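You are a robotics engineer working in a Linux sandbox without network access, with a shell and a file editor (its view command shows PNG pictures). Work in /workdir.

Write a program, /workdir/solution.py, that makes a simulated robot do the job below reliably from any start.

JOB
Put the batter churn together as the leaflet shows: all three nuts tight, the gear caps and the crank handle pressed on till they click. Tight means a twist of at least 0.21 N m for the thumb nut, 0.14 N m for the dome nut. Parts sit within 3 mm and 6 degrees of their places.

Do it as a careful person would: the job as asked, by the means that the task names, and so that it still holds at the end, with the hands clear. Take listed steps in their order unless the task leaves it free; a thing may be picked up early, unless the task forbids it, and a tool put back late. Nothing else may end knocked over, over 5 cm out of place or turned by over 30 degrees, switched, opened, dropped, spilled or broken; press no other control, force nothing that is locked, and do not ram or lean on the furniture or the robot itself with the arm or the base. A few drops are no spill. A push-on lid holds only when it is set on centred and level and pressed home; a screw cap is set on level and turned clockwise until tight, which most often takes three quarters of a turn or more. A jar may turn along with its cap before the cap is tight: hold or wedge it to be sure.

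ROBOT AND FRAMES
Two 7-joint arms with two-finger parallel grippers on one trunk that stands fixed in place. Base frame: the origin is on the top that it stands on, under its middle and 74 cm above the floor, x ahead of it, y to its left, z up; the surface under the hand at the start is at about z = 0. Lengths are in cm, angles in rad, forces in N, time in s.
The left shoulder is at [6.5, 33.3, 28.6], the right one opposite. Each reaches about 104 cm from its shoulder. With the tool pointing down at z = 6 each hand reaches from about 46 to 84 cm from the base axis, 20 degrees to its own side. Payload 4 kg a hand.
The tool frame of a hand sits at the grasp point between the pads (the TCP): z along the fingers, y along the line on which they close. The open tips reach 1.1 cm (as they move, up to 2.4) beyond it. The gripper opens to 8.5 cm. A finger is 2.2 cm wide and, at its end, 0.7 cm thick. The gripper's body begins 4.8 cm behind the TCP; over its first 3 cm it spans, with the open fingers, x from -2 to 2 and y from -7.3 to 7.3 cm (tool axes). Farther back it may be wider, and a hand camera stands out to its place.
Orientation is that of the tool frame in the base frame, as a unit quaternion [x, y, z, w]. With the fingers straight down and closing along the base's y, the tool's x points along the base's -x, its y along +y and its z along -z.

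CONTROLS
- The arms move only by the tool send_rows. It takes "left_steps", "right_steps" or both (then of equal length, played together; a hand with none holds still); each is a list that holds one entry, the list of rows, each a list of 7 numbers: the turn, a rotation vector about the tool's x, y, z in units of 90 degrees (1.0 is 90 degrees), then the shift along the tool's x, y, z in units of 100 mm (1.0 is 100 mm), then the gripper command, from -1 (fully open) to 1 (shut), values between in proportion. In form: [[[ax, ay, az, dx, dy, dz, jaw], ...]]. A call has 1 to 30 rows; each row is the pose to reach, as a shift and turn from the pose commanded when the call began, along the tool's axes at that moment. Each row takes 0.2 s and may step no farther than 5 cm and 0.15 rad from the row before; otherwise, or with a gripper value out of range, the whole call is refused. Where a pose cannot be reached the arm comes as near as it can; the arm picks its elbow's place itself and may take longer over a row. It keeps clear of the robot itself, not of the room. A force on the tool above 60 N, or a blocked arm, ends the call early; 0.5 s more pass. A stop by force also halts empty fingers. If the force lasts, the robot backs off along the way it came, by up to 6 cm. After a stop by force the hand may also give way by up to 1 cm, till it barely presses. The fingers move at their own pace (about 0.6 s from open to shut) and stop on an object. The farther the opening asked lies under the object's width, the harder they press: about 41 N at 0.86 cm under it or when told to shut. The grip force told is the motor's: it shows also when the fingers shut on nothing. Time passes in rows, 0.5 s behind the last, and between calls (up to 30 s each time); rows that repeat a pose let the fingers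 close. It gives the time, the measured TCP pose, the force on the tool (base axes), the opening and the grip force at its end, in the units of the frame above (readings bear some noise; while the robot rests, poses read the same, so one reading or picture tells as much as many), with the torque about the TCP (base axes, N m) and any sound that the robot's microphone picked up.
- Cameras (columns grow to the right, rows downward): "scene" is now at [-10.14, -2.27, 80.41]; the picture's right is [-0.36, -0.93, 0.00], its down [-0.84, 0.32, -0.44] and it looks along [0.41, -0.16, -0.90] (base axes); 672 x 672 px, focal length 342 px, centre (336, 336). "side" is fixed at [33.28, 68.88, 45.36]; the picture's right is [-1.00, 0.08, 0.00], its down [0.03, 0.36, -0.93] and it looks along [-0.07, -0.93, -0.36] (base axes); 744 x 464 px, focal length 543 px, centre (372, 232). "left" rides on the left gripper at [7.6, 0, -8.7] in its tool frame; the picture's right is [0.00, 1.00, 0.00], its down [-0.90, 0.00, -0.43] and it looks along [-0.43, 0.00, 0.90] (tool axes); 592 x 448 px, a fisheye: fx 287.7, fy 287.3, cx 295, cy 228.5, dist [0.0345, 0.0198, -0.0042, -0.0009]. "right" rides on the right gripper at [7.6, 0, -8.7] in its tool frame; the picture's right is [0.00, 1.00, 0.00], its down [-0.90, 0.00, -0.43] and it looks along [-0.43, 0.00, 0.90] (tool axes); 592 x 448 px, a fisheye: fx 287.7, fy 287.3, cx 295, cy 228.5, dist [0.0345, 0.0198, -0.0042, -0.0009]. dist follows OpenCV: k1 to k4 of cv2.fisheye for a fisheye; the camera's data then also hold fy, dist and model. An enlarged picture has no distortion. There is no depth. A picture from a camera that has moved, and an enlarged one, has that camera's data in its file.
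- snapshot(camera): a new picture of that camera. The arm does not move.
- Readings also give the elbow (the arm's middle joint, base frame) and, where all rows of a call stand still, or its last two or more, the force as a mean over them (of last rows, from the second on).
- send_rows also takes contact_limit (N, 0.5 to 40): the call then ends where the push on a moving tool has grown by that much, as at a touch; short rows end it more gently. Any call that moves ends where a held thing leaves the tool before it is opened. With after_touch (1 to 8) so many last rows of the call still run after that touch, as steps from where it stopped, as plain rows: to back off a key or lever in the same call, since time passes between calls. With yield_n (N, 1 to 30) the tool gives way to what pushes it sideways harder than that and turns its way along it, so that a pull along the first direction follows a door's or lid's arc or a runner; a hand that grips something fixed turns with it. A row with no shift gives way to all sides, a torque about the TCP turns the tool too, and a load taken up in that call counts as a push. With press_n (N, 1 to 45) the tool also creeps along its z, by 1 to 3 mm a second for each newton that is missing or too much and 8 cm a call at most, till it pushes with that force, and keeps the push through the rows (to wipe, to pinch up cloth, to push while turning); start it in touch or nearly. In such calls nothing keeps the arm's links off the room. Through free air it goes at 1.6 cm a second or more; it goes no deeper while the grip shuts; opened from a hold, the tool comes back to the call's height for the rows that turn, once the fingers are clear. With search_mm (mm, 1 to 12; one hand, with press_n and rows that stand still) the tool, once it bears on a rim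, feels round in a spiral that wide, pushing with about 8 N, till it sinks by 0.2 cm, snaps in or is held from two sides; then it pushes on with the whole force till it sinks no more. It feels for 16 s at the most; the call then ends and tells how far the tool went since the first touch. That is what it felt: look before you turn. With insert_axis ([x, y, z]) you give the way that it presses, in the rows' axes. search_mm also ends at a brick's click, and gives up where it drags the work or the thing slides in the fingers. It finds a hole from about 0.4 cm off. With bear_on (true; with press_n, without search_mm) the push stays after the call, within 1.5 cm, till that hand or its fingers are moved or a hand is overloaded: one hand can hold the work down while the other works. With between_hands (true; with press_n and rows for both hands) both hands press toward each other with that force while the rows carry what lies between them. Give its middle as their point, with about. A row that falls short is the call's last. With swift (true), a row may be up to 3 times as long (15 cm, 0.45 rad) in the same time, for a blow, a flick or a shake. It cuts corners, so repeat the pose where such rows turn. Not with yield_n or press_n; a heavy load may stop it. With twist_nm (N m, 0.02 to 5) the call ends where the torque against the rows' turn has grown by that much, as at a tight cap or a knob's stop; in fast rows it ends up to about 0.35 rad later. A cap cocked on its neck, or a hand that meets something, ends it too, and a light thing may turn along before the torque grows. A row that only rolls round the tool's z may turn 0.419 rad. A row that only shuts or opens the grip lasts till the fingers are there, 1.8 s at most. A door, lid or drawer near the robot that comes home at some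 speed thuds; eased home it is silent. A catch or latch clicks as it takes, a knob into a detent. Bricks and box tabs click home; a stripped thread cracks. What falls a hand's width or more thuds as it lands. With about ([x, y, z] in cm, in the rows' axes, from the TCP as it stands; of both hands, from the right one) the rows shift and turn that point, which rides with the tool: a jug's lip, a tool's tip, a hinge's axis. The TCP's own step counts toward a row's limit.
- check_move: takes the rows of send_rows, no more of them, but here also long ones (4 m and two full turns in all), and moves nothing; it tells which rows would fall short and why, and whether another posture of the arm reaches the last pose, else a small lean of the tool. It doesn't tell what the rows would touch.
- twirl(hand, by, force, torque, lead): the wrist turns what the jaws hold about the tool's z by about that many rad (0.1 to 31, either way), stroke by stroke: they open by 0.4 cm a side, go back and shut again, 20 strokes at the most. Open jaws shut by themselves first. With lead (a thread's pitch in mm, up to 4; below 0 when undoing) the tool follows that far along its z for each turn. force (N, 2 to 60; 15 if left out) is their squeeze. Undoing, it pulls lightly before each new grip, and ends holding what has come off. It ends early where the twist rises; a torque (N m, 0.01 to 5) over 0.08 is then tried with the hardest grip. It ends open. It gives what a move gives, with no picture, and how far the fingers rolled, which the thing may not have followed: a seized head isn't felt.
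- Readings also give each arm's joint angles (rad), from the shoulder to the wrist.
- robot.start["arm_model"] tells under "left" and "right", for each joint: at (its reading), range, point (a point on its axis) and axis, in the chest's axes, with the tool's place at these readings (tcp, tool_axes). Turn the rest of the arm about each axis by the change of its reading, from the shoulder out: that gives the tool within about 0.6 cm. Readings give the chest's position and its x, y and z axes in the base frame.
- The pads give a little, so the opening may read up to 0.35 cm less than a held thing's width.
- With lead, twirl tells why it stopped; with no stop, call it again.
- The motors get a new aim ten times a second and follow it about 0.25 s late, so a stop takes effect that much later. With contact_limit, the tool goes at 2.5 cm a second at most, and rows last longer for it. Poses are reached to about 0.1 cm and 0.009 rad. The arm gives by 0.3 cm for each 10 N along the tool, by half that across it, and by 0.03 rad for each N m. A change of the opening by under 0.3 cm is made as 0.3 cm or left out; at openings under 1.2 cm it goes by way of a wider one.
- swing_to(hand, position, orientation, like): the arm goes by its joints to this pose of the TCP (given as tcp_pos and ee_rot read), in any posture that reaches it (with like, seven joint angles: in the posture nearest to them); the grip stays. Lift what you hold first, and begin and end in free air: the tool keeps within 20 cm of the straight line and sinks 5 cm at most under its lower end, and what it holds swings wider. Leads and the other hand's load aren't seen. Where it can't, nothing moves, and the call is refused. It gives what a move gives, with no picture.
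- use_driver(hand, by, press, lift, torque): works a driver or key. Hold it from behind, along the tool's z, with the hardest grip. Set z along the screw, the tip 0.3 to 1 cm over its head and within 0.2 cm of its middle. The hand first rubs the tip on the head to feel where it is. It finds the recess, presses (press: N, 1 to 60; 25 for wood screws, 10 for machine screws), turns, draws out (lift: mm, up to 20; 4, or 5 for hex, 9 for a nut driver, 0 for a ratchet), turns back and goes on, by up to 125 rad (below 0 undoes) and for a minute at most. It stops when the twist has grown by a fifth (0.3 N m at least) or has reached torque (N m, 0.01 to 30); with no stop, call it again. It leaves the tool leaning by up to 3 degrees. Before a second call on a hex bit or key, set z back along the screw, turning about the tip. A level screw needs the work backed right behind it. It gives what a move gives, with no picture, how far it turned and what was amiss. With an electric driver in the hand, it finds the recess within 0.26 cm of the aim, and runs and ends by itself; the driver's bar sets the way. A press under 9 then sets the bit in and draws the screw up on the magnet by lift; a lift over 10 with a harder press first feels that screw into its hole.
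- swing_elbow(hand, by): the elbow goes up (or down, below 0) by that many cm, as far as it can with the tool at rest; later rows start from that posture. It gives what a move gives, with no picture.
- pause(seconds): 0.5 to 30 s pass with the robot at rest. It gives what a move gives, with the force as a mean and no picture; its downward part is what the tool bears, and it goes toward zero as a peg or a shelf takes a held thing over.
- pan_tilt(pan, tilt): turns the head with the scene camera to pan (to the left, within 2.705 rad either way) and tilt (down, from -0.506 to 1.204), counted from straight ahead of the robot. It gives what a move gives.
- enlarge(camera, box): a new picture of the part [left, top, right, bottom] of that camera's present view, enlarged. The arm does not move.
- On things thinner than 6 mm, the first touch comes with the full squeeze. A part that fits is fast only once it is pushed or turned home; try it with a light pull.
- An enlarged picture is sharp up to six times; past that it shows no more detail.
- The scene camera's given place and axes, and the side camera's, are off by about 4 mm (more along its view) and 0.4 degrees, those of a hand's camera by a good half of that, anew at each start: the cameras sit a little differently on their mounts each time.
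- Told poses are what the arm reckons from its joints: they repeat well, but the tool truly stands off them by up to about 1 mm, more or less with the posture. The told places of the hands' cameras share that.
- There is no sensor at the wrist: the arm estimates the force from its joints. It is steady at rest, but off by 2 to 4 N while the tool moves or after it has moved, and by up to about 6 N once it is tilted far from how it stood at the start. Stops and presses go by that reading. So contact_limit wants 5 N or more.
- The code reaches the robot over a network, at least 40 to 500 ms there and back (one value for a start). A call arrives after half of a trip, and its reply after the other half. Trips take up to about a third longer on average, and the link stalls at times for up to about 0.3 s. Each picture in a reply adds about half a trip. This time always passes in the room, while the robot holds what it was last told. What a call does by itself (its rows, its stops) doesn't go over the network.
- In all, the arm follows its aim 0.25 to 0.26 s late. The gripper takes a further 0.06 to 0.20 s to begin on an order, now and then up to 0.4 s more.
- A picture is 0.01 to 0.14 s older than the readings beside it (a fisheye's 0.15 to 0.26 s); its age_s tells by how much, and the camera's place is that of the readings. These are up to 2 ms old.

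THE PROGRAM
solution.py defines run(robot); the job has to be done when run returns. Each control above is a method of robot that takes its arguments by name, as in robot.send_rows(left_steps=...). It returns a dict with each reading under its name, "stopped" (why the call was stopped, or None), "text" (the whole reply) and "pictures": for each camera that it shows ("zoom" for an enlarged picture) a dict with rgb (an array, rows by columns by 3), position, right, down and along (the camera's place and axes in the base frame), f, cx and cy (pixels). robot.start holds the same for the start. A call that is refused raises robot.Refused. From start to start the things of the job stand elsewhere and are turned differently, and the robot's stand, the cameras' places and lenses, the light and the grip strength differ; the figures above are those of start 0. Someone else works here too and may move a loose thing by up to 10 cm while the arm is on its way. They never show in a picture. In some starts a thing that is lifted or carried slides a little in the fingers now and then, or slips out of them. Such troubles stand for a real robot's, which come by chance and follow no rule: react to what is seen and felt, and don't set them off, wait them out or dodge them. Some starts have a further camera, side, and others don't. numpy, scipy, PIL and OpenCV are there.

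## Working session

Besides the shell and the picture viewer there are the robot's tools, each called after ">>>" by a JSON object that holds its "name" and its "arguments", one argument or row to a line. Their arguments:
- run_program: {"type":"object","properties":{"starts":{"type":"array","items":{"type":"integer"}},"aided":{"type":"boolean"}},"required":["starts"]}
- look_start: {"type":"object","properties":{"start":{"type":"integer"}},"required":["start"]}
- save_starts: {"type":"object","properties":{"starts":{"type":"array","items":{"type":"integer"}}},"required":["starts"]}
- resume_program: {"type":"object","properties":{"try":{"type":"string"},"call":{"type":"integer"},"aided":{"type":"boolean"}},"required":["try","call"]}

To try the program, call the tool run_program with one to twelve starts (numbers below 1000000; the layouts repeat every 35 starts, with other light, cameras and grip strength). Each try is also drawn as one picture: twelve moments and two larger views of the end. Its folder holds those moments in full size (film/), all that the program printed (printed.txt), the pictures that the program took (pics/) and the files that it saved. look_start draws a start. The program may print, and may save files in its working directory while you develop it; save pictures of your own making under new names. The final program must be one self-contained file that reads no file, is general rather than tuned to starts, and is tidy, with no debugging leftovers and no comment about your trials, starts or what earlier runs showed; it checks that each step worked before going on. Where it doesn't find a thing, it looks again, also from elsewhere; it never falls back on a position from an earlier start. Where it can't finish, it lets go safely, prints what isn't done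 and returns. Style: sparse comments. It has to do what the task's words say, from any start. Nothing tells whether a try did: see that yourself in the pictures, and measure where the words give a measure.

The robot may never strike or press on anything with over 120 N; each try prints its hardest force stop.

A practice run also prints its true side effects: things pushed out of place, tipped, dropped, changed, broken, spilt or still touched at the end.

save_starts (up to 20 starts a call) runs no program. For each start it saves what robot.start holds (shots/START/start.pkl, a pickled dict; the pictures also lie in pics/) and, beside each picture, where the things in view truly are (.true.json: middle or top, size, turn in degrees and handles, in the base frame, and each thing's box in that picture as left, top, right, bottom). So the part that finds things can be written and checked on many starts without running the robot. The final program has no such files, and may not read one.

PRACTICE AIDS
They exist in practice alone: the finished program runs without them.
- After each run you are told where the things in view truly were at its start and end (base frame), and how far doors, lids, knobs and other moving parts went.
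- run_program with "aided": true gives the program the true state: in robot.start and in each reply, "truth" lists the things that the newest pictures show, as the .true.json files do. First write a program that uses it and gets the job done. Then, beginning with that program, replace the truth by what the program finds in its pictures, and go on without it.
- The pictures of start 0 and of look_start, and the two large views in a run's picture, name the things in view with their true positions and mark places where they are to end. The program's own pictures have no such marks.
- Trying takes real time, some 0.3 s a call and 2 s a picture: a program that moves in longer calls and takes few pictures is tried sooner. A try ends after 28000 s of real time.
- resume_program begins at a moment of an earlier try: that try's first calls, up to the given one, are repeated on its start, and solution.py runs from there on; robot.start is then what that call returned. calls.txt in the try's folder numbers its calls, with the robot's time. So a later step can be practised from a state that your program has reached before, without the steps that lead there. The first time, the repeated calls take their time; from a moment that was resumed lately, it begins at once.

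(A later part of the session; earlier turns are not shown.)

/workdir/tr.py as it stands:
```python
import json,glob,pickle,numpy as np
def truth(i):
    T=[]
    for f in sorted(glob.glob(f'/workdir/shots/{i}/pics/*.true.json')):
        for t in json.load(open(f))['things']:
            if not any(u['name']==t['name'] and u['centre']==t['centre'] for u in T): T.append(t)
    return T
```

```bash
cd /workdir; cat src/c_vision.py
```

```text
# ---------------------------------------------------------------- seeing

CAMERA_LEAN = 0.4447
MOUNT = frame((7.57, 0, -8.7)) @ turn(Y, -CAMERA_LEAN) @ turn(UP, PI / 2)


def tip_reach(opening):
    return 2.4 - 5.7 * (1 - np.sqrt(1 - ((opening / 2 - 0.5) / 5.7) ** 2))


def hand_boxes(opening):
    """The gripper as boxes (low corner, high corner) in the tool frame, for one side of y."""
    gap, tip = opening / 2, tip_reach(opening)
    return np.array([
        [(-1.1, gap, tip - 1.5), (1.1, gap + 0.85, tip)],
        [(-1.15, gap, tip - 3.8), (1.15, gap + 1.5, tip - 1.5)],
        [(-1.95, gap * 0.8, tip - 5.5), (1.95, gap + 2.9, tip - 3.8)],
        [(-2.0, 0, -8.0), (2.0, 4.9 + gap * 0.57, min(tip - 5.5, -4.8))],
        [(-3.2, 0, -14.0), (3.2, 3.8, -7.0)],
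        [(-5.8, 0, -11.5), (-3.0, 1.8, -7.0)],
        [(3.0, 0, -12.0), (9.7, 1.6, -7.6)],
        [(0.0, 0, -15.8), (8.2, 4.7, -12.3)]])


def finger_shape(opening):
    shape = Shape()
    for (low, high), flip in itertools.product(hand_boxes(opening)[:5], (1, -1)):
        shape.solids.append(np.column_stack([np.r_[np.eye(3), -np.eye(3)] * (1, flip, 1), np.r_[-high, low]]))
    return shape


class View:
    """A hand camera's picture with the place it was taken from."""

    def __init__(self, picture, tool, mount, opening, arms=None):
        self.rgb, self.tool, self.opening = np.ascontiguousarray(picture["rgb"]), tool, opening
        self.focal = np.array([picture["f"], picture.get("fy", picture["f"])])
        self.centre = np.array([picture["cx"], picture["cy"]])
        self.bend = picture["dist"] if picture.get("model") == "fisheye" else None
        self.size = np.array(self.rgb.shape[1::-1])
        self.smooth = cv2.GaussianBlur(self.rgb.astype(np.float32), (0, 0), 0.8)
        self.cache = {}
        self.pose = tool @ mount
        self.screen = finger_shape(opening).moved(tool) + (arms or Shape())

    @property
    def eye(self):
        return self.pose[:3, 3]

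    def pixels(self, local):
        if self.bend is None:
            return self.centre + self.focal * local[..., :2] / np.maximum(local[..., 2:], 0.1)
        radius = np.linalg.norm(local[..., :2], axis=-1, keepdims=True) + 1e-9
        angle = np.arctan2(radius, local[..., 2:])
        return self.centre + self.focal * local[..., :2] / radius * angle * np.polyval([*self.bend[::-1], 1], angle ** 2)

    def project(self, points):
        return self.pixels(apply(inverse(self.pose), points))

    def shows(self, points, margin=4):
        uv = self.project(points)
        inside = ((uv > margin) & (uv < self.size - 1 - margin)).all(1)
        if self.bend is not None:
            inside &= np.linalg.norm(uv - self.centre, axis=1) < 315 - margin
        inside[inside] = ~self.screen.hides(points[inside], self.eye, -0.06)
        return inside

    def scale(self, point):
        """Pixels per cm at a point."""
        local = apply(inverse(self.pose), point)
        distance = np.linalg.norm(local)
        return self.focal[0] / distance * (max(local[2] / distance, 0.5) ** -1.5 if self.bend is None else 1)

    def slopes(self, blur):
        level = int(np.clip(np.round(np.log2(max(blur, 1e-3) / 1.1)), 0, 4))
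        if level not in self.cache:
            image = self.smooth
            for _ in range(level):
                image = cv2.pyrDown(image)
            image = cv2.GaussianBlur(np.log(image + 14), (0, 0), 0.8)
            self.cache[level] = [cv2.Sobel(image, -1, dx, 1 - dx, scale=0.4) for dx in (1, 0)]
        return 2 ** level, self.cache[level]

    def sight(self, shape, pose, cover=None):
        """The shape's edge points that show here, with their normals in the picture and their contrast."""
        rows = shape.seen_from(apply(inverse(pose), self.eye))
        points = apply(pose, rows[:, 0])
        keep = self.shows(points)
        if cover is not None:
            keep &= ~cover.hides(points, self.eye, -0.04)
        rows = rows[keep]
        uv, ahead, out = (self.project(apply(pose, rows[:, 0] + 0.01 * step)) for step in (0, rows[:, 1], rows[:, 2]))
        normal = unit(ahead - uv)[:, ::-1] * (1, -1)
        normal *= np.where(((out - uv) * normal).sum(1) < 0, -1, 1)[:, None]
        return rows[:, 0], uv, normal, rows[:, 3]

    def nearest_edges(self, uv, normal, tone, reach):
        """How far along each normal the best edge lies, and how strong it is."""
        steps = np.arange(-reach - 1.5, reach + 1.6, 0.5)
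        line = uv[:, None] + normal[:, None] * steps[:, None]
        profile = sum(sample(self.smooth, line + k * (normal[:, ::-1] * (1, -1))[:, None]) for k in (-1.5, 0, 1.5)) / 3
        level = cv2.blur(profile, (11, 1), borderType=cv2.BORDER_REPLICATE)[:, 2:-2] + 14
        strength = contrast((profile[:, :-4] - profile[:, 4:]) / level, tone[:, None])
        steps, rows = steps[2:-2], np.arange(len(uv))
        peaks = (strength[:, 1:-1] >= strength[:, :-2]) & (strength[:, 1:-1] >= strength[:, 2:])
        merit = peaks * np.sqrt(np.maximum(strength[:, 1:-1], 0)) * np.exp(-0.5 * (steps[1:-1] / (0.6 * reach)) ** 2)
        k = merit.argmax(1) + 1
        before, peak, after = strength[rows, k - 1], strength[rows, k], strength[rows, k + 1]
        offset = steps[k] + 0.25 * np.clip((before - after) / np.minimum(before - 2 * peak + after, -1e-9), -1, 1)
        return offset, peak * peaks[rows, k - 1]


def sample(image, uv):
    uv = uv.astype(np.float32)
    return cv2.remap(image, uv[..., 0], uv[..., 1], cv2.INTER_LINEAR, borderMode=cv2.BORDER_REPLICATE)


def contrast(step, tone):
    return np.where(tone.any(-1), (step * tone).sum(-1), 0.8 * np.linalg.norm(step, axis=-1))


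def lattice(reach, step, axes=(X, Y)):
    ticks = np.arange(-int(reach / step), int(reach / step) + 1) * step
    return np.array(list(itertools.product(ticks, repeat=len(axes)))) @ np.array(axes)


def scan(shape, views, poses, offsets, step, cover=None, keep=3):
    """Tries each pose at each offset; returns the few that match the edges in the views best."""
    results = []
    for pose in poses:
        total, count = np.zeros(len(offsets)), 6
        for view in views:
            points, _, normal, tone = view.sight(shape, pose, cover)
            if not len(points):
                continue
            some = np.unique(np.linspace(0, len(points) - 1, 120).astype(int))
            points, normal, tone = apply(pose, points[some]), normal[some].astype(np.float32), tone[some]
            shrink, (across, down) = view.slopes(0.7 * step * view.scale(pose[:3, 3]))
            uv = view.project(points + offsets[:, None]) / shrink
            across, down = sample(across, uv), sample(down, uv)
            outward = contrast(-across * normal[:, :1] - down * normal[:, 1:], tone.astype(np.float32))
            sideways = 0.8 * np.linalg.norm(across * normal[:, 1:] - down * normal[:, :1], axis=-1)
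            total += np.tanh((outward - 0.7 * sideways) / 0.2).sum(1)
            count += len(points)
        for _ in range(min(keep, 2)):
            best = total.argmax()
            results.append((total[best] / count, frame(offsets[best]) @ pose))
            total[np.linalg.norm(offsets - offsets[best], axis=1) < 2.5 * step] = -1e9
    return [pose for _, pose in sorted(results, key=lambda result: -result[0])[:keep]]


def matches(shape, view, pose, reach, cover=None):
    """Model points with the picture's edge points that belong to them."""
    points, uv, normal, tone = view.sight(shape, pose, cover)
    if not len(points):
        return points, uv, normal, np.zeros(0)
    offset, strength = view.nearest_edges(uv, normal, tone, reach)
    return points, uv + normal * offset[:, None], normal, np.clip((strength - 0.025) / 0.06, 0, 1)


def solve(misses, values, spread, weight, softness, rounds=3):
    """Robust least squares on pixel misses, with the values drawn toward zero by their spread."""
    for _ in range(rounds):
        miss = misses(values)
        slope = np.column_stack([(misses(values + 1e-4 * step) - miss) / 1e-4 for step in np.eye(len(values))])
        trust = 0.25 * weight / (1 + (miss / softness) ** 2) / max(softness, 1) ** 2
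        normal = slope.T @ (slope * trust[:, None]) + np.diag(spread ** -2.0)
        values = values - np.linalg.solve(normal, slope.T @ (trust * miss) + values / spread ** 2)
    return values, np.linalg.inv(normal)


class Fit:
    """A shape's pose refined on the edges in some views, with the share of its edges that were found."""

    def __init__(self, shape, views, pose, spread, reach=0.25, cover=None, prior=None):
        prior = pose if prior is None else prior
        spread, values = np.array(spread, float), six_of(inverse(prior) @ pose)
        self.pose, self.score, self.count, self.doubt = pose, 0.0, 0, spread
        for share in (1, 0.7, 0.45, 0.3, 0.15, 0.1):
            reaches = [max(2.5, share * reach * view.scale(self.pose[:3, 3])) for view in views]
            found = [matches(shape, view, self.pose, r, cover) for view, r in zip(views, reaches)]
            weight = np.concatenate([match[3] for match in found])
            if len(weight) < 8:
                return

            def misses(values):
                placed = prior @ twist(values)
                return np.concatenate([((view.project(apply(placed, points)) - uv) * normal).sum(1)
                                       for view, (points, uv, normal, _) in zip(views, found)])

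            values, doubt = solve(misses, values, spread, weight, max(0.8, np.mean(reaches) / 4), 2)
            self.pose, self.doubt = prior @ twist(values), np.sqrt(np.diag(doubt))
        slack = np.concatenate([np.full(len(match[3]), np.hypot(0.9, 0.012 * view.scale(self.pose[:3, 3])))
                                for view, match in zip(views, found)])
        self.count = len(weight)
        self.score = (weight * np.exp(-0.5 * (misses(values) / slack) ** 2)).sum() / (self.count + 4)


def locate(shape, views, poses, offsets, step, spread, cover=None, keep=3):
    starts = scan(shape, views, poses, offsets, step, cover, keep)
    return max((Fit(shape, views, start, spread, 1.8 * step, cover) for start in starts), key=lambda fit: fit.score)



class Map:
    """One picture as seen from above, in brightness, redness and blueness against the table's wood."""
    CELL, HEIGHT = 0.3, 1.0
    XS, YS = np.arange(-6, 76, CELL), np.arange(-88, 80, CELL)
    POINTS = np.stack(np.broadcast_arrays(XS[:, None], YS, HEIGHT), -1)

    def __init__(self, view):
        self.view = view
        self.valid = view.shows(self.POINTS.reshape(-1, 3)).reshape(self.POINTS.shape[:2])
        red, green, blue = np.log(sample(view.smooth, view.project(self.POINTS)) + 6).transpose(2, 0, 1)
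        tones = np.stack([green, red - green, blue - green], -1)
        seen = tones[self.valid]
        self.tones = tones - np.median(seen[seen[:, 2] < np.percentile(seen[:, 2], 20)], 0)
        self.tray = np.zeros_like(self.valid)

    def ground(self, cells):
        """The colour that prevails round each of these cells."""
        cells = cells & self.valid
        tones = np.where(cells[..., None], self.tones, np.median(self.tones[cells], 0) if cells.any() else 0)
        coarse = np.clip(tones[::3, ::3] * 60 + 128, 0, 255).astype(np.uint8)
        return (cv2.resize(cv2.medianBlur(coarse, 9), cells.shape[::-1]) - 128.0) / 60

    def share(self, colour):
        light, red, blue = self.tones.transpose(2, 0, 1)
        grey = ramp(blue, 0.08, 0.2) * ramp(red, -0.03, -0.13) * ramp(red, -0.48, -0.38)
        if colour in ("white", "black"):
            around = np.where(self.tray[..., None], self.ground(self.tray), self.ground(~self.tray))
            odd = ramp(np.linalg.norm((self.tones - around) * (1, 1.5, 1.5), axis=-1), 0.08, 0.3)
            return grey * odd * (ramp(light, -0.6, -0.3) if colour == "white" else ramp(light, -0.15, -0.45))
        return {"red": ramp(red, 0.15, 0.35), "green": ramp(red, -0.36, -0.48) * ramp(blue, 0.35, 0.25),
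                "brass": ramp(blue, -0.15, -0.35), "grey": grey, "wood": ramp(blue, 0.2, 0.1)}[colour]

    def patches(self, colour, half_x, half_y, free):
        """Poses of the patches of a colour and size that stand out in the free cells, the clearest first."""
        skip = 3 if half_x > 5 else 1
        share = np.where(self.valid & free, self.share(colour), 0.2 * ~self.valid)[::skip, ::skip].astype(np.float32)
        band, cell = min(half_y, 2.0), self.CELL * skip
        spots = lattice(np.hypot(half_x, half_y) + band, cell)
        yaws = [0.0] if half_x == half_y else np.arange(0, PI, PI / 24)
        levels = []
        for yaw in yaws:
            beyond = np.linalg.norm(np.maximum(abs(apply(turn(UP, -yaw), spots)[:, :2]) - (half_x - band, half_y - band), 0), axis=1)
            inside, around = beyond < band, (beyond > 1.2 * band) & (beyond < 2 * band)
            kernel = inside / inside.sum() - 0.8 * around / around.sum()
            levels.append(cv2.filter2D(share, -1, kernel.reshape(round(len(spots) ** 0.5), -1)))
        level, reach = np.max(levels, 0), 2 * int(1.5 * half_y / cell) + 3
        peaks = (level >= cv2.dilate(level, np.ones((reach, reach), np.uint8))) & (level > 0.3)
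        found = zip(level[peaks], self.POINTS[::skip, ::skip][peaks], np.argmax(levels, 0)[peaks])
        return [upright(point, yaws[k]) for _, point, k in sorted(found, key=lambda patch: -patch[0])]

    def right_edge(self):
        """The y at which the wood ends on the right, if that shows."""
        rows = self.valid & (self.XS[:, None] > 15) & (self.XS[:, None] < 65)
        wood = (self.share("wood") * rows).sum(0) / np.maximum(rows.sum(0), 1)
        rise = np.convolve(wood, np.r_[np.ones(6), 0, -np.ones(6)] / 6, "same")
        rise *= (np.roll(rows.sum(0), 7) > 25) & (self.YS < -38) & (self.YS > -86)
        return self.YS[rise.argmax()] if rise.max() > 0.55 else None


def ramp(values, none, full):
    return np.clip((values - none) / (full - none), 0, 1)
```

```bash
cd /workdir; cat src/d_arm.py src/f_plan.py src/z_debug.py
```

```text
# ---------------------------------------------------------------- arms

MAST = mast_shape()


def box_distance(points, low, high):
    beyond = np.maximum(low - points, points - high)
    return np.linalg.norm(np.maximum(beyond, 0), axis=-1) + np.minimum(beyond.max(-1), 0)


def link_distance(points, a, b):
    share = np.clip((points - a) @ (b - a) / ((b - a) @ (b - a)), 0, 1)
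    return np.linalg.norm(points - a - share[:, None] * (b - a), axis=1)


class Linkage:
    """An arm as shoulder, elbow and wrist joints, sized from the robot's own model of it."""

    def __init__(self, model, chest):
        pose, points, axes = np.eye(4), [], []
        for at, point, axis in zip(model["at"], model["point"], model["axis"]):
            points.append(apply(pose, point) + chest)
            axes.append(pose[:3, :3] @ axis)
            pose = pose @ frame(point) @ turn(unit(np.array(axis)), -at) @ frame(-np.array(point))
        self.shoulder = np.r_[points[0][:2], points[1][2]]
        self.lengths = np.diff([points[1][2], points[3][2], points[5][2], (apply(pose, model["tcp"]) + chest)[2]])
        self.signs = np.round(np.sum(axes, axis=1))
        self.low, self.high = np.array(model["range"]).T

    def forward(self, joints):
        """The tool's pose, the elbow and the wrist."""
        a, pose, stops = joints * self.signs, frame(self.shoulder), []
        for k, length in enumerate(self.lengths):
            pose = pose @ turn(UP, a[2 * k]) @ turn(Y, a[2 * k + 1]) @ shift(z=length)
            stops.append(pose[:3, 3])
        return pose @ turn(UP, a[6] + PI), stops[0], stops[1]

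    def solve(self, tool, roll_margin=0.2):
        """The elbow-up joint angles for a tool pose, or None."""
        upper, lower, last = self.lengths
        wrist = tool[:3, 3] - last * tool[:3, 2] - self.shoulder
        span = np.linalg.norm(wrist)
        if not 15 < span < upper + lower - 1:
            return None
        swing = np.arctan2(wrist[1], wrist[0])
        lean = np.arctan2(np.hypot(*wrist[:2]), wrist[2]) - np.arccos((upper ** 2 + span ** 2 - lower ** 2) / (2 * upper * span))
        bend = PI - np.arccos((upper ** 2 + lower ** 2 - span ** 2) / (2 * upper * lower))
        rest = turn(Y, -lean - bend) @ turn(UP, -swing) @ tool @ turn(UP, PI)
        spin = np.arctan2(rest[1, 2], rest[0, 2]) if np.hypot(rest[0, 2], rest[1, 2]) > 0.02 else 0.0
        spin = wrap(spin, PI) if abs(spin) > 2.2 else spin
        rest = turn(UP, -spin) @ rest
        nod = np.arctan2(rest[0, 2], rest[2, 2])
        joints = np.array([swing, lean, 0, bend, spin, nod, yaw_of(turn(Y, -nod) @ rest)]) * self.signs
        margin = np.array([0.8, 0.1, 0, 0.06, 0.3, 0.08, roll_margin])
        if lean < -0.6 or (joints < self.low + margin).any() or (joints > self.high - margin).any():
            return None
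        return joints

    def links(self, joints):
        """Capsules (end, end, radius) round the arm from its base to the gripper."""
        tool, elbow, wrist = self.forward(joints)
        return [(self.shoulder * (1, 1, 0), self.shoulder - 8 * UP, 5.0), (self.shoulder, elbow, 6.0),
                (elbow, wrist, 5.2), (wrist, tool[:3, 3] - 17 * tool[:3, 2], 4.6)]

    def shape(self, joints, count=5):
        """The first links of the arm; the fifth is the gripper."""
        shape = Shape(0.8)
        for link in self.links(joints)[:count]:
            shape.tube(*link)
        if count == 5:
            shape = shape + Shape(0.8).slab(oblong(8, 7.3), -16, 2.4, (2, 0)).moved(self.forward(joints)[0])
        return shape


class Hand:
    def __init__(self, robot, side, readings):
        self.robot, self.side, self.readings = robot, side, readings
        self.other = None
        self.linkage = Linkage(robot.start["arm_model"][side], np.array(robot.start["chest position"]))
        self.lens = View(robot.start["pictures"][side], np.eye(4), MOUNT, 0)
        self.lens.screen = Shape()
        self.mount = MOUNT
        self.aim = self.pose
        self.jaw, self.span = -1.0, 0.0
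        self.load = self.grip = self.way_back = None
        self.heard = ""
        self.still = False

    def read(self, name):
        return np.array(self.readings[f"{self.side}_{name}"], float)

    @property
    def pose(self):
        return frame(self.read("tcp_pos"), Rotation.from_quat(self.read("ee_rot")).as_matrix())

    @property
    def joints(self):
        return self.read("joint angles")

    @property
    def opening(self):
        return float(self.read("grip_width"))

    @property
    def load_points(self):
        return None if self.load is None else apply(self.grip, self.load.kind.shape.cloud)

    @property
    def clicked(self):
        return "snap" in self.heard or "click" in self.heard

    def call(self, control, aim=None, **arguments):
        """Uses a control. The pose that the arm aims for is tracked, as it stops a little off it at random."""
        reply = getattr(self.robot, control)(**arguments)
        self.readings.update(reply)
        self.heard += reply["text"]
        self.still = False
        off = np.ones(6) if aim is None or reply["stopped"] else six_of(inverse(aim) @ self.pose)
        self.aim = aim if np.linalg.norm(off[:3]) < 0.3 and np.linalg.norm(off[3:]) < 0.03 else self.pose
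        if self.load and self.opening < 0.5 * self.span:
            thing, self.load = self.load, None
            thing.pose = self.pose @ self.grip
            raise Lost(thing, "has slipped out of the fingers")
        return reply

    def rows(self, steps, **options):
        rows = [[*(step[3:] / (PI / 2)), *(step[:3] / 10), self.jaw] for step in np.array(steps, float)]
        aim = None if "press_n" in options else self.aim @ twist(steps[-1])
        return self.call("send_rows", aim, **{self.side + "_steps": [np.array(rows).tolist()]}, **options)

    def move(self, target, pace=2.5, **options):
        """Goes straight to a pose, by pace cm a row; with a contact limit, returns whether that ended it."""
        while True:
            way = six_of(inverse(self.aim) @ target)
            count = int(max(np.linalg.norm(way[:3]) / pace, np.linalg.norm(way[3:]) / 0.1)) + 1
            before = self.pose
            stopped = self.rows([way * (k + 1) / count for k in range(min(count, 30))], **options)["stopped"]
            if stopped and not options:
                raise Trouble("the hand was stopped on its way")
            if stopped or count <= 30 or np.allclose(before, self.pose, atol=0.05):
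                return bool(stopped)

    def settle(self, target, within=0.04):
        """Comes down to a pose till it is met finely."""
        for _ in range(4):
            way = [six_of(inverse(self.aim) @ shift(*offset) @ target) for offset in ((0.15, 0.15, 0.4), (0, 0, 0.3), (0, 0, 0))]
            self.rows([way[0], way[0], way[1], way[1], way[2]])
            miss = (self.pose[:3, 3] - target[:3, 3]) * (1, 1, 0)
            dbg('   #settle', (self.pose[:3, 3] - target[:3, 3]) * 10, six_of(inverse(self.pose) @ target)[3:] * 1000)
            if np.linalg.norm(miss) < within:
                break
            self.aim = frame(0.35 * miss) @ self.aim

    def swing(self, target, joints):
        try:
            reply = self.call("swing_to", target, hand=self.side, position=target[:3, 3].tolist(), like=joints.tolist(),
                              orientation=Rotation.from_matrix(target[:3, :3]).as_quat().tolist())
        except self.robot.Refused:
            return False
        if reply["stopped"] or np.linalg.norm(self.pose[:3, 3] - target[:3, 3]) > 1:
            raise Trouble("the arm was stopped on its way")
        return True

    def open(self, width):
        self.jaw = float(np.clip(1 - width / 4.25, -1, 1))
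        self.rows([np.zeros(6)])

    def rest(self):
        if not self.still:
            self.call("pause", self.aim, seconds=0.5)
            self.still = True

    def glance(self):
        self.rest()
        picture = self.robot.snapshot(camera=self.side)["pictures"][self.side]
        arms = self.linkage.shape(self.joints, 2) + self.other.linkage.shape(self.other.joints) + MAST
        return View(picture, self.pose, self.mount, self.opening, arms)

    def look(self, point, radius):
        """A picture of that much round a point, enlarged as far as it goes."""
        self.rest()
        local = apply(inverse(self.pose @ self.mount), point)
        half = max(48, self.lens.focal[0] * np.arctan(radius / np.linalg.norm(local)))
        if half > 100 and half + np.linalg.norm(self.lens.pixels(local) - self.lens.centre) > 200:
            return self.glance()
        middle = np.clip(self.lens.pixels(local), half, self.lens.size - half)
        box = [int(edge) for edge in (*(middle - half), *(middle + half))]
        picture = self.robot.enlarge(camera=self.side, box=box)["pictures"]["zoom"]
        return View(picture, self.pose, self.mount, self.opening)

    def inspect(self, pose, spots):
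        """Close looks at those spots of a thing that are in view."""
        points = apply(pose, spots[:, :3])
        seen = self.lens.shows(apply(MOUNT @ inverse(self.pose @ self.mount), points), 10)
        return [self.look(point, radius) for point, radius in zip(points[seen], spots[seen, 3])]


# ---------------------------------------------------------------- planning

SHELF_DEPTH, SHELF_LOW, SHELF_HIGH = 25.0, 68.5, 105.0
CORNERS = np.array(list(itertools.product((0, 1), repeat=3)))


def thinned(points, cell):
    return points[np.unique(np.round(points / cell), axis=0, return_index=True)[1]]


class Space:
    """What one arm has to keep clear of."""

    def __init__(self, scene, hand, without=(), other_joints=None):
        self.hand, self.linkage = hand, hand.linkage
        other = hand.other.linkage.shape(hand.other.joints if other_joints is None else other_joints)
        self.things = scene.points([*without, hand.load])
        self.bulk = np.concatenate([other.cloud, MAST.cloud])
        self.coarse = np.concatenate([thinned(self.things, 2.0), self.bulk])
        self.tree = cKDTree(np.concatenate([self.things, self.bulk]))
        self.tray = scene.one(TRAY)
        self.far, self.right = scene.walls

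    def to_room(self, points):
        shelf = box_distance(points, np.array([self.far - SHELF_DEPTH, -200, SHELF_LOW]), np.array([200, 200, SHELF_HIGH]))
        return np.min([shelf, self.far - points[:, 0], points[:, 1] - self.right], 0)

    def to_table(self, points):
        heights = points[:, 2]
        if self.tray:
            half = np.array([*TRAY.size, TRAY_TOP])
            heights = np.minimum(heights, box_distance(apply(inverse(self.tray.pose), points), -half, half))
        return heights.min()

    def way_out(self, points):
        """How far these points have to rise to be clear of what is round them."""
        around = cKDTree(points[:, :2]).query(self.things[:, :2], distance_upper_bound=1.5)[0] < 1.5
        return max(4.5, self.things[around, 2].max(initial=0) + 1.5 - points[:, 2].min())

    def gap(self, joints, opening, tool=None, load=None):
        """The least room round the hand, the arm and the points of a load; bulky things are given more."""
        links = self.linkage.links(joints)
        tool = self.linkage.forward(joints)[0] if tool is None else tool
        boxes, local = hand_boxes(opening), inverse(tool)
        corners = np.where(CORNERS[:, None], boxes[:, 1], boxes[:, 0]).reshape(-1, 3)
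        corners = apply(tool, np.r_[corners, corners * (1, -1, 1)])
        gaps = [self.to_room(corners).min() - 0.7, self.to_table(corners) + 0.3]
        centre = apply(tool, (1, 0, -7))
        for points, extra in ((self.things, 0), (self.bulk, 1.5)):
            near = apply(local, points[((points - centre) ** 2).sum(1) < 15.5 ** 2])
            if len(near):
                near[:, 1] = abs(near[:, 1])
                gaps.append(box_distance(near[:, None], boxes[:, 0], boxes[:, 1]).min() - extra)
        for a, b, radius in links[1:]:
            line = a + np.linspace(0.15, 1, 8)[:, None] * (b - a)
            gaps += [link_distance(self.coarse, a, b).min() - radius - 1.2, self.to_room(line).min() - radius - 0.8]
        front = np.r_[corners, [links[3][0], links[3][1]]]
        body = np.r_[np.zeros(len(corners)), links[3][2], links[3][2]]
        if load is not None:
            load = apply(tool, load)
            gaps += [self.tree.query(load)[0].min(), self.to_table(load) + 0.3, self.to_room(load).min() - 0.7]
            front, body = np.r_[front, load], np.r_[body, np.zeros(len(load))]
        gaps += [(link_distance(front, a, b) - body).min() - radius - 1.5 for a, b, radius in links[:2]]
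        return min(gaps)

    def reach(self, tool, opening, load=None):
        """The joint angles for a tool pose and the room there; no room if it is out of reach."""
        joints = self.linkage.solve(tool)
        return (None, -9.0) if joints is None else (joints, self.gap(joints, opening, tool, load))

    def straight(self, a, b, opening, load=None):
        way = six_of(inverse(a) @ b)
        count = int(np.linalg.norm(way[:3]) / 1.5) + 2
        return min(self.reach(a @ twist(way * share), opening, load)[1] for share in np.linspace(0, 1, count))

    def passable(self, a, b, opening, load, margin):
        count = int(abs((b - a) * (1.5, 1.5, 1.5, 1.5, 1, 1, 0.4)).max() / 0.06) + 3
        ends = [self.gap(joints, opening, load=load) for joints in (a, b)]
        for k in sorted(range(1, count), key=lambda k: k % 4):
            wanted = min(margin, ends[0] - 0.15 + 0.25 * (k - 1), ends[1] - 0.15 + 0.25 * (count - 1 - k))
            if self.gap(a + (b - a) * k / count, opening, load=load) < wanted:
                return False
        return True

    def waypoints(self, start, goal, dice):
        """Poses over both ends of a way and high over the table; with dice, random ones as well."""
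        base = self.linkage.shoulder * (1, 1, 0)
        for joints in (start, goal):
            tool = self.linkage.forward(joints)[0]
            inward = unit((0.8 * base + 28 * X - tool[:3, 3]) * (1, 1, 0))
            for rise, draw in ((6, 0), (12, 0), (20, 0), (8, 10), (16, 12), (26, 8), (0, 14)):
                yield frame(min(rise, max(0, 36 - tool[2, 3])) * UP + draw * inward) @ tool
            for _ in range(25 if dice else 0):
                offset = dice.uniform((-14, -14, -2), (14, 14, 14))
                yield frame(offset) @ tool @ twist(np.r_[0, 0, 0, dice.normal(0, (0.15, 0.15, 0.5))])
        for angle, radius, z in itertools.product((-0.9, -0.45, 0, 0.45, 0.9), (26, 36), (30, 38)):
            yaw = angle - (start[6] + goal[6]) / 2 * self.linkage.signs[6]
            yield upright(base + radius * heading(angle) + z * UP, yaw) @ DOWN

    def route(self, start, goal, opening, load, dice):
        """Postures that lead from one to another in free air."""
        for margin, dice in ((1.8, None), (1.8, dice), (0.6, dice)):
            stops = (self.reach(pose, opening, load) for pose in self.waypoints(start, goal, dice))
            nodes = [start, goal] + [joints for joints, gap in stops if gap > margin]
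            cost = np.array([[np.linalg.norm(a - b) + 0.3 for b in nodes] for a in nodes])
            checked = set()
            for _ in range(200):
                before = dijkstra(cost, indices=1, return_predecessors=True)[1]
                if before[0] < 0:
                    break
                path = [0]
                while path[-1] != 1:
                    path.append(before[path[-1]])
                for i, j in zip(path, path[1:]):
                    if (i, j) not in checked and not self.passable(nodes[i], nodes[j], opening, load, margin):
                        cost[i, j] = cost[j, i] = np.inf
                        break
                    checked.add((i, j))
                else:
                    return [nodes[k] for k in path[1:]]
        raise Trouble("there is no free way for the arm")

# ======== development harness (not part of the final file)
import pickle, time, traceback, sys
_L = open('log.txt', 'w'); _T0 = time.time()
np.set_printoptions(precision=2, suppress=True, linewidth=200, legacy='1.25')
def dbg(*a): print(*a, file=_L, flush=True)
class _Spy:
    def __init__(s, robot): s.r = robot; s.start = robot.start; s.Refused = robot.Refused; s.n = 0; s.pics = 0
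    def __getattr__(s, name):
        def f(**k):
            side = k.get('hand') or k.get('camera') or ('left' if 'left_steps' in k else 'right' if 'right_steps' in k else '')
            opt = {a: b for a, b in k.items() if a not in ('left_steps', 'right_steps', 'hand', 'camera', 'orientation', 'like', 'position', 'box')}
            try: r = getattr(s.r, name)(**k)
            except s.r.Refused as e:
                dbg('   REFUSED', name, side, k.get('position'), e); raise
            s.n += 1
            extra = [l for l in r['text'].split('\n') if not l.startswith(('time_s', 'left_', 'right_', 'chest', 'head', 'left joints', 'right joints', 'truth'))]
            if name in ('enlarge', 'snapshot'): s.pics += 1; _moves(r); return r
            if name == 'pause' and not extra: return r
            _moves(r)
            h = side or 'left'; st = k.get(h + '_steps')
            dbg(f"   #{s.n} t{r.get('time_s', 0):.0f} {h[0]} {name[:5]}", f"{len(st[0])}r j{st[0][-1][6]:.2f}" if st else '', opt or '', r.get(h + '_tcp_pos'), 'F', r.get(h + '_force'), 'w', r.get(h + '_grip_width'), r.get(h + '_gripper_force'),
                ('J',r.get(h+'_joint angles'),'T',r.get(h+'_ft_torque')) if name=='twirl' or 'twist_nm' in k else '', ('STOP ' + str(r['stopped']).replace('the force on the tool changed by as much as was asked; the commanded pose now lies on the row\'s line, as far along as the tool got','touch').replace('stopped in ','')) if r['stopped'] else '', ' | '.join(e for e in extra if e != r['stopped'] and not e.startswith('stopped')))
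            return r
        return f
_seen={}; _W=[]; _held={}; _TF=open('truth.txt','w')
from scipy.optimize import linear_sum_assignment as _lsa
def _moves(r):
    try: _moves_(r)
    except Exception as e: dbg('HARNESS',repr(e))
def _moves_(r):
    T=r.get('truth') or []
    n=_W[0].left.robot.n if _W else 0
    for name in {t['name'] for t in T}:
        now=[t for t in T if t['name']==name]; old=_seen.setdefault(name,[])
        pairs=list(zip(*_lsa(np.array([[np.linalg.norm(np.subtract(t['centre'],u['centre'])) for u in old] for t in now])))) if old else []
        for i,t in enumerate(now):
            if i not in [a for a,b in pairs]: old.append(dict(t))
        for i,j in pairs:
            t,u=now[i],old[j]; c=np.array(t['centre']); d=np.linalg.norm(c-u['centre'])
            if d>3 and len(old)<2 and name in ('wire beater','bowl wiper','small gear','gear cap','thumb nut'): old.append(dict(t)); continue
            h=next((h for w in _W for h in w.hands if h.load and _TN.get(h.load.kind.name,h.load.kind.name)==name and (np.linalg.norm(h.read('tcp_pos')-u['centre'])<h.load.kind.radius+4.5 or u.get('held')) and u is min(old,key=lambda o:np.linalg.norm(apply(h.pose@h.grip,h.load.kind.middle)-o['centre'])-50*o.get('held',0))),None)
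            if h:
                P=frame(r[h.side+'_tcp_pos'],Rotation.from_quat(r[h.side+'_ee_rot']).as_matrix()) if h.side+'_tcp_pos' in r else h.pose; rel=apply(inverse(P),c)
                if u.get('held') and np.linalg.norm(rel-u['rel'])>0.3: dbg('SLIDE',n,name,u['rel'],'->',rel,'at',c,t['yaw'],t['tilt']); u['rel']=rel
                if not u.get('held'): u['rel']=rel
                u['held']=True
            elif u.get('held'): u['held']=False; dbg('LEFT',n,name,t['centre'],t['yaw'],t['tilt'])
            if d>0.16 or abs(t['tilt']-u['tilt'])>1 or abs(wrap(t['yaw']-u['yaw'],360))>1 or h:
                if not h and (d>0.16 or abs(t['tilt']-u['tilt'])>1 or abs(wrap(t['yaw']-u['yaw'],360))>1): dbg('TRUTH',n,name,u['centre'],u['yaw'],u['tilt'],'->',t['centre'],t['yaw'],t['tilt'])
                print(n,name,t['centre'],t['yaw'],t['tilt'],file=_TF,flush=True)
                u.update(t)
_WI=Worker.__init__
def _wi(s,robot): _WI(s,robot); _W[:]=[s]
Worker.__init__=_wi
_TN={'foot':'churn foot','bowl':'steel mixing bowl','bridge':'churn bridge','wiper':'bowl wiper','beater':'wire beater'}
def report(scene, T):
    for t in scene.things:
        c=[u for u in T if u['name']==_TN.get(t.kind.name,t.kind.name)]; e=''
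        if c:
            u=min(c,key=lambda u:np.linalg.norm(u['centre']-t.middle)); e=f"err {t.middle-u['centre']} tilt {np.degrees(tilt_of(t.pose)):.0f}/{u['tilt']} yaw {np.degrees(yaw_of(t.pose)):.0f}/{u['yaw']}"
        dbg(' R' if not c or np.linalg.norm(t.middle-u['centre'])<1.2 or t.kind is LEAFLET else 'TRUTH-MISS',t.kind.name,t.middle.round(1),round(t.score,2),e)
    dbg('walls',scene.walls)
_pick=[]
_V=View.__init__
def _vi(s,picture,tool,mount,opening,arms=None):
    _V(s,picture,tool,mount,opening,arms); s.raw=(picture,tool,mount,opening); s.n=len(_pick); _pick.append(1)
    if _KEEP:
        import os; os.makedirs('v',exist_ok=True)
        p=dict(picture); p['rgb']=cv2.imencode('.jpg',picture['rgb'],[1,95])[1]; pickle.dump((p,tool,mount,opening,arms and arms.solids),open(f'v/{s.n}.pkl','wb'))
View.__init__=_vi
_KEEP=True
_run = run
def run(robot):
    spy = _Spy(robot)
    global _START
    _START = robot.start
    try: _run(spy)
    except Exception:
        dbg(''.join(l for l in traceback.format_exc().splitlines(True)[-9:] if '^^' not in l)); print(traceback.format_exc().splitlines()[-1])
    for w in _W: checkpoint(w,'end')
    dbg('real', round(time.time() - _T0), 'cpu', round(time.process_time()), 'calls', spy.n, 'pics', spy.pics)
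_KINDS={k.name:k for k in LARGE+SMALL+(RACK,LEAFLET)}
def checkpoint(w,name):
    if name=='calib' and _seen: report(w.scene,[u for v in _seen.values() for u in v])
    r=w.left.robot; dbg('CHECKPOINT',name,'call',r.n,'real',round(time.time()-_T0))
    pickle.dump(([(t.kind.name,t.pose,t.score,t.fitted) for t in w.scene.things],w.scene.right_wall,[(h.mount,h.jaw) for h in w.hands],{k:v for k,v in w.left.readings.items() if k not in('pictures',)},_START,w.scene.clutter),open(f'ck_{name}.pkl','wb'))
def restore(robot,cls,path):
    things,wall,hands,readings,start,*rest=pickle.load(open('/workdir/runs/'+path,'rb'))
    global _START
    _START=start; robot.start={**start,**readings,**{k:v for k,v in robot.start.items() if k!='pictures'}}
    w=cls(robot); w.scene.right_wall=wall
    if rest: w.scene.clutter=rest[0]
    for n,p,s,f in things: t=Thing(_KINDS[n],p,s); t.fitted=f; w.scene.things.append(t)
    for h,(m,j) in zip(w.hands,hands): h.mount,h.jaw=m,j
    return w
```

```bash
cd /workdir; cat ev.sh ex.sh lg.sh; cat lib.py; ls runs | tail -30; grep -c "slipped out" runs/02[23]*/log.txt
```

```text
# events only
for r in "$@"; do echo "== $r"; grep -v '^  small\|^  large\|^vantage\|#settle' /workdir/runs/$r/log.txt | awk '/^=====/{h=$0; next} /^TRUTH|^SLIDE|^TROUBLE|REFUSED|thud|leant|crack|left the|^retrack|^searched|Error|^  File|^real/{ if(h!=""){print h; h=""}; print}' | grep -v '^TRUTH [0-9]* \(thumb\|dome\) nut \[\([^,]*, [^,]*\),.*-> \[\2,' | sed 's/  */ /g; s/\[ /[/g; s/ \]/]/g' | cut -c1-${W:-150}; done
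# ex.sh RUN PATTERN BEFORE AFTER [nth] [width]
n=$(grep -n "$2" /workdir/runs/$1/log.txt | sed -n "${5:-1}p" | cut -d: -f1)
sed -n "$((n-$3)),$((n+$4))p" /workdir/runs/$1/log.txt | grep -v '^  small\|^ R \|#settle' | sed "s/  */ /g; s/\[ /[/g; s/ \]/]/g; s/{'contact_limit': \([0-9]*\)}/cl\1/; s/, /,/g; s/ send_//" | cut -c1-${6:-130}
grep -v '^ R \|^  small\|^  large\|^vantage\|#settle' /workdir/runs/$1/log.txt | awk '!/^   #/ || /STOP|click|thud|leant|crack|left the/' | sed 's/  */ /g; s/\[ /[/g; s/ \]/]/g' | cut -c1-${2:-170}
import glob,pickle,json
from PIL import Image
for _f in sorted(glob.glob('/workdir/src/[a-i]_*.py')): exec(compile(open(_f).read(),_f,'exec'))
np.set_printoptions(precision=2,suppress=True,linewidth=170)
from tr import truth
def views_of(run):
    return [(s,View(p,T,MOUNT,8.5),q) for s,p,T,q in pickle.load(open(run+'/survey.pkl','rb'))]
def draw(view,shape,pose,im=None,col=(0,255,255),gain=1.3):
    im=np.clip(view.rgb*gain,0,255).astype(np.uint8) if im is None else im
    for u in view.sight(shape,pose)[1]: cv2.circle(im,(int(u[0]*16),int(u[1]*16)),14,col,-1,cv2.LINE_AA,4)
    return im
def save(ims,cols,w=None,name='m'):
    ims=[cv2.resize(m,(w,int(m.shape[0]*w/m.shape[1])),interpolation=cv2.INTER_AREA) if w else m for m in ims]
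    h=max(m.shape[0] for m in ims); w=max(m.shape[1] for m in ims); W=np.zeros((h*((len(ims)+cols-1)//cols),w*cols,3),np.uint8)
    for i,m in enumerate(ims): W[i//cols*h:i//cols*h+m.shape[0],i%cols*w:i%cols*w+m.shape[1]]=m
    Image.fromarray(W).save(f'/workdir/pics/{name}.png')
def dbg(*a): pass
def V(run,n):
    p,tool,mount,opening,arms=pickle.load(open(f'/workdir/runs/{run}/v/{n}.pkl','rb')); p['rgb']=cv2.imdecode(p['rgb'],1)
    a=Shape(); a.solids=arms or []
    return View(p,tool,mount,opening,a)
def allV(run): 
    import os
    return {n:V(run,n) for n in range(2,len(os.listdir(f'/workdir/runs/{run}/v')))}
def crop(view,shape,pose,r,size=300,gain=1.4,cover=None,at=None):
    c=apply(pose,(shape.cloud.min(0)+shape.cloud.max(0))/2) if at is None else at; u=view.project(c[None])[0]; k=size/2/(r*view.scale(c))
    im=cv2.warpAffine(np.clip(view.rgb*gain,0,255).astype(np.uint8),np.array([[k,0,size/2-k*u[0]],[0,k,size/2-k*u[1]]]),(size,size),flags=cv2.INTER_CUBIC)
    for p in (view.sight(shape,pose,cover)[1]-u)*k+size/2: cv2.circle(im,(int(p[0]*16),int(p[1]*16)),14,(0,255,255),-1,cv2.LINE_AA,4)
    return im
class _R:
    Refused=Exception
def offline(path):
    things,wall,hands,readings,start,*rest=pickle.load(open('/workdir/runs/'+path,'rb'))
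    r=_R(); r.start={**start,**readings}; w=globals().get('Assembler',Handler)(r); w.scene.right_wall=wall
    K={k.name:k for k in LARGE+SMALL+(RACK,LEAFLET)}
    if rest: w.scene.clutter=rest[0]
    for n,p,s,f in things: t=Thing(K[n],p,s); t.fitted=f; w.scene.things.append(t)
    for h,(m,j) in zip(w.hands,hands): h.mount,h.jaw=m,j
    return w
020_start2
020_start3
021_start0
021_start1
021_start2
021_start4
021_start5
021_start6
021_start7
021_start8
022_start0
022_start1
022_start2
022_start4
022_start5
022_start6
022_start7
022_start8
023_start10
023_start11
023_start12
023_start13
023_start14
023_start15
023_start16
023_start17
023_start18
023_start19
023_start4
023_start9
runs/022_start0/log.txt:0
runs/022_start1/log.txt:0
runs/022_start2/log.txt:0
runs/022_start4/log.txt:0
runs/022_start5/log.txt:0
runs/022_start6/log.txt:0
runs/022_start7/log.txt:0
runs/022_start8/log.txt:0
runs/023_start10/log.txt:1
runs/023_start11/log.txt:0
runs/023_start12/log.txt:0
runs/023_start13/log.txt:0
runs/023_start14/log.txt:0
runs/023_start15/log.txt:1
runs/023_start16/log.txt:2
runs/023_start17/log.txt:0
runs/023_start18/log.txt:1
runs/023_start19/log.txt:0
runs/023_start4/log.txt:0
runs/023_start9/log.txt:0
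```

```bash
cd /workdir; for r in runs/02[23]*; do grep -B4 -A3 "slipped out" $r/log.txt | cut -c1-210 | sed "s|^|$(basename $r) |"; done | head -90
```

```text
023_start10 held 60 [0.79, 0.81, 0.84] 0 [ 0.01  0.19 -0.01 -0.01  0.01 -0.05]
023_start10    #114 t252 r swing   [29.25, 10.88, 19.94] F [-2.5, 0.1, -2.0] w 0.29 37.6   
023_start10 SLIDE 115 steel mixing bowl [0.09 7.58 4.64] -> [ 6.48  4.29 19.39] at [41.4  0.   3.8] 88.0 0
023_start10    #115 t254 r swing   [33.25, -3.99, 22.62] F [-1.8, -1.4, 0.1] w 0.0 33.8  STOP stopped (right hand): the held thing left the tool; the commanded pose is now the measured one 
023_start10 TROUBLE the bowl has slipped out of the fingers
023_start10 LEFT 116 steel mixing bowl [41.4, 0.0, 3.8] 88.0 0
023_start10    #116 t256 r swing   [35.24, -10.79, 34.06] F [-1.3, -1.3, 0.1] w 0.0 33.2   
023_start10    #117 t258 r send_ 1r j-1.00  [35.24, -10.75, 34.02] F [-1.0, -1.2, -0.1] w 8.48 0.0   
023_start15    #524 t1426 r send_ 6r j0.44 {'contact_limit': 9} [41.86, 24.27, 2.95] F [1.0, -0.7, -0.3] w 2.4 0.0   
023_start15    #525 t1427 r send_ 1r j1.00  [41.85, 24.26, 2.96] F [1.0, -0.8, -0.3] w 0.72 25.3   
023_start15 grip 0.72
023_start15    #526 t1429 r send_ 9r j1.00 {'contact_limit': 20} [41.82, 24.33, 6.43] F [1.0, 0.0, -1.9] w 0.0 20.7  STOP row 8 (right hand): the held thing left the tool; the commanded pose is now the measured one 
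023_start15 TROUBLE the beater has slipped out of the fingers
023_start15 LEFT 527 wire beater [47.6, 28.1, 1.6] -47.0 84
023_start15 TRUTH 527 wire beater [48.0, 27.6, 1.7] -48.0 87 -> [47.6, 28.1, 1.6] -47.0 84
023_start15    #527 t1432 r swing   [41.97, 24.5, 18.29] F [-0.2, 0.7, -1.9] w 0.0 20.8   
023_start16 TRUTH 254 thumb nut [24.4, -49.8, 1.0] -83.0 0 -> [24.4, -49.8, 1.0] -86.0 1
023_start16    #254 t632 r send_ 1r j1.00  [24.67, -49.87, 3.16] F [-0.3, -0.3, 0.7] w 2.68 39.3   
023_start16 grip 2.68
023_start16    #255 t635 r send_ 10r j1.00 {'contact_limit': 20} [24.68, -49.88, 7.6] F [-2.3, -0.2, -1.4] w 0.0 30.2  STOP row 10 (right hand): the held thing left the tool; the commanded pose is now the measured one 
023_start16 TROUBLE the thumb nut has slipped out of the fingers
023_start16 LEFT 256 thumb nut [24.8, -49.8, 1.0] -90.0 0
023_start16    #256 t638 r swing   [19.22, -45.07, 34.05] F [-2.0, 0.7, 0.1] w 0.0 30.1   
023_start16    #257 t640 r send_ 1r j-1.00  [19.24, -45.08, 34.04] F [-2.1, 0.8, 0.0] w 8.53 0.1   
023_start16 --
023_start16 held 171 [0.5, 0.64, 0.58] 1 [0.01 0.03 0.   0.48 0.04 0.28]
023_start16    #426 t1130 l swing   [15.86, -14.19, 9.86] F [-2.1, 0.5, 1.1] w 0.68 38.6   
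023_start16 SLIDE 427 wire beater [ 4.47 -0.05  4.79] -> [ 6.83  3.65 10.86] at [10.2 -6.3  1.6] -65.0 85
023_start16    #427 t1133 l swing   [18.46, -8.15, 11.91] F [0.3, 0.7, 3.0] w 0.0 31.4  STOP stopped (left hand): the held thing left the tool; the commanded pose is now the measured one 
023_start16 TROUBLE the beater has slipped out of the fingers
023_start16 LEFT 428 wire beater [10.2, -6.3, 1.6] -65.0 84
023_start16    #428 t1138 l swing   [12.75, -2.51, 33.99] F [0.0, 0.5, 0.5] w 0.0 31.5   
023_start16    #429 t1140 l send_ 1r j-1.00  [12.76, -2.52, 33.97] F [-0.1, 0.6, 0.4] w 8.53 0.1   
023_start18 SLIDE 170 churn bridge [0.09 0.02 5.07] -> [ 0.85 -0.04  5.3 ] at [28.6 -9.6 16.2] -158.0 17
023_start18    #170 t336 r swing   [28.61, -10.33, 21.52] F [0.4, 2.8, -4.3] w 0.56 20.7   
023_start18 SLIDE 171 churn bridge [ 0.85 -0.04  5.3 ] -> [-12.24   3.02  22.85] at [ 19.  -33.6   1.9] 134.0 117
023_start18    #171 t339 r swing   [29.99, -27.42, 24.75] F [1.3, 1.2, -0.2] w 0.0 18.4  STOP stopped (right hand): the held thing left the tool; the commanded pose is now the measured one 
023_start18 TROUBLE the bridge has slipped out of the fingers
023_start18 LEFT 172 churn bridge [19.0, -33.6, 1.9] 134.0 117
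023_start18    #172 t342 r swing   [23.08, -28.99, 33.97] F [2.9, -0.1, -3.2] w 0.0 18.1   
023_start18    #173 t344 r send_ 1r j-1.00  [23.1, -28.98, 33.96] F [3.0, 0.1, -3.3] w 8.48 0.1   
```

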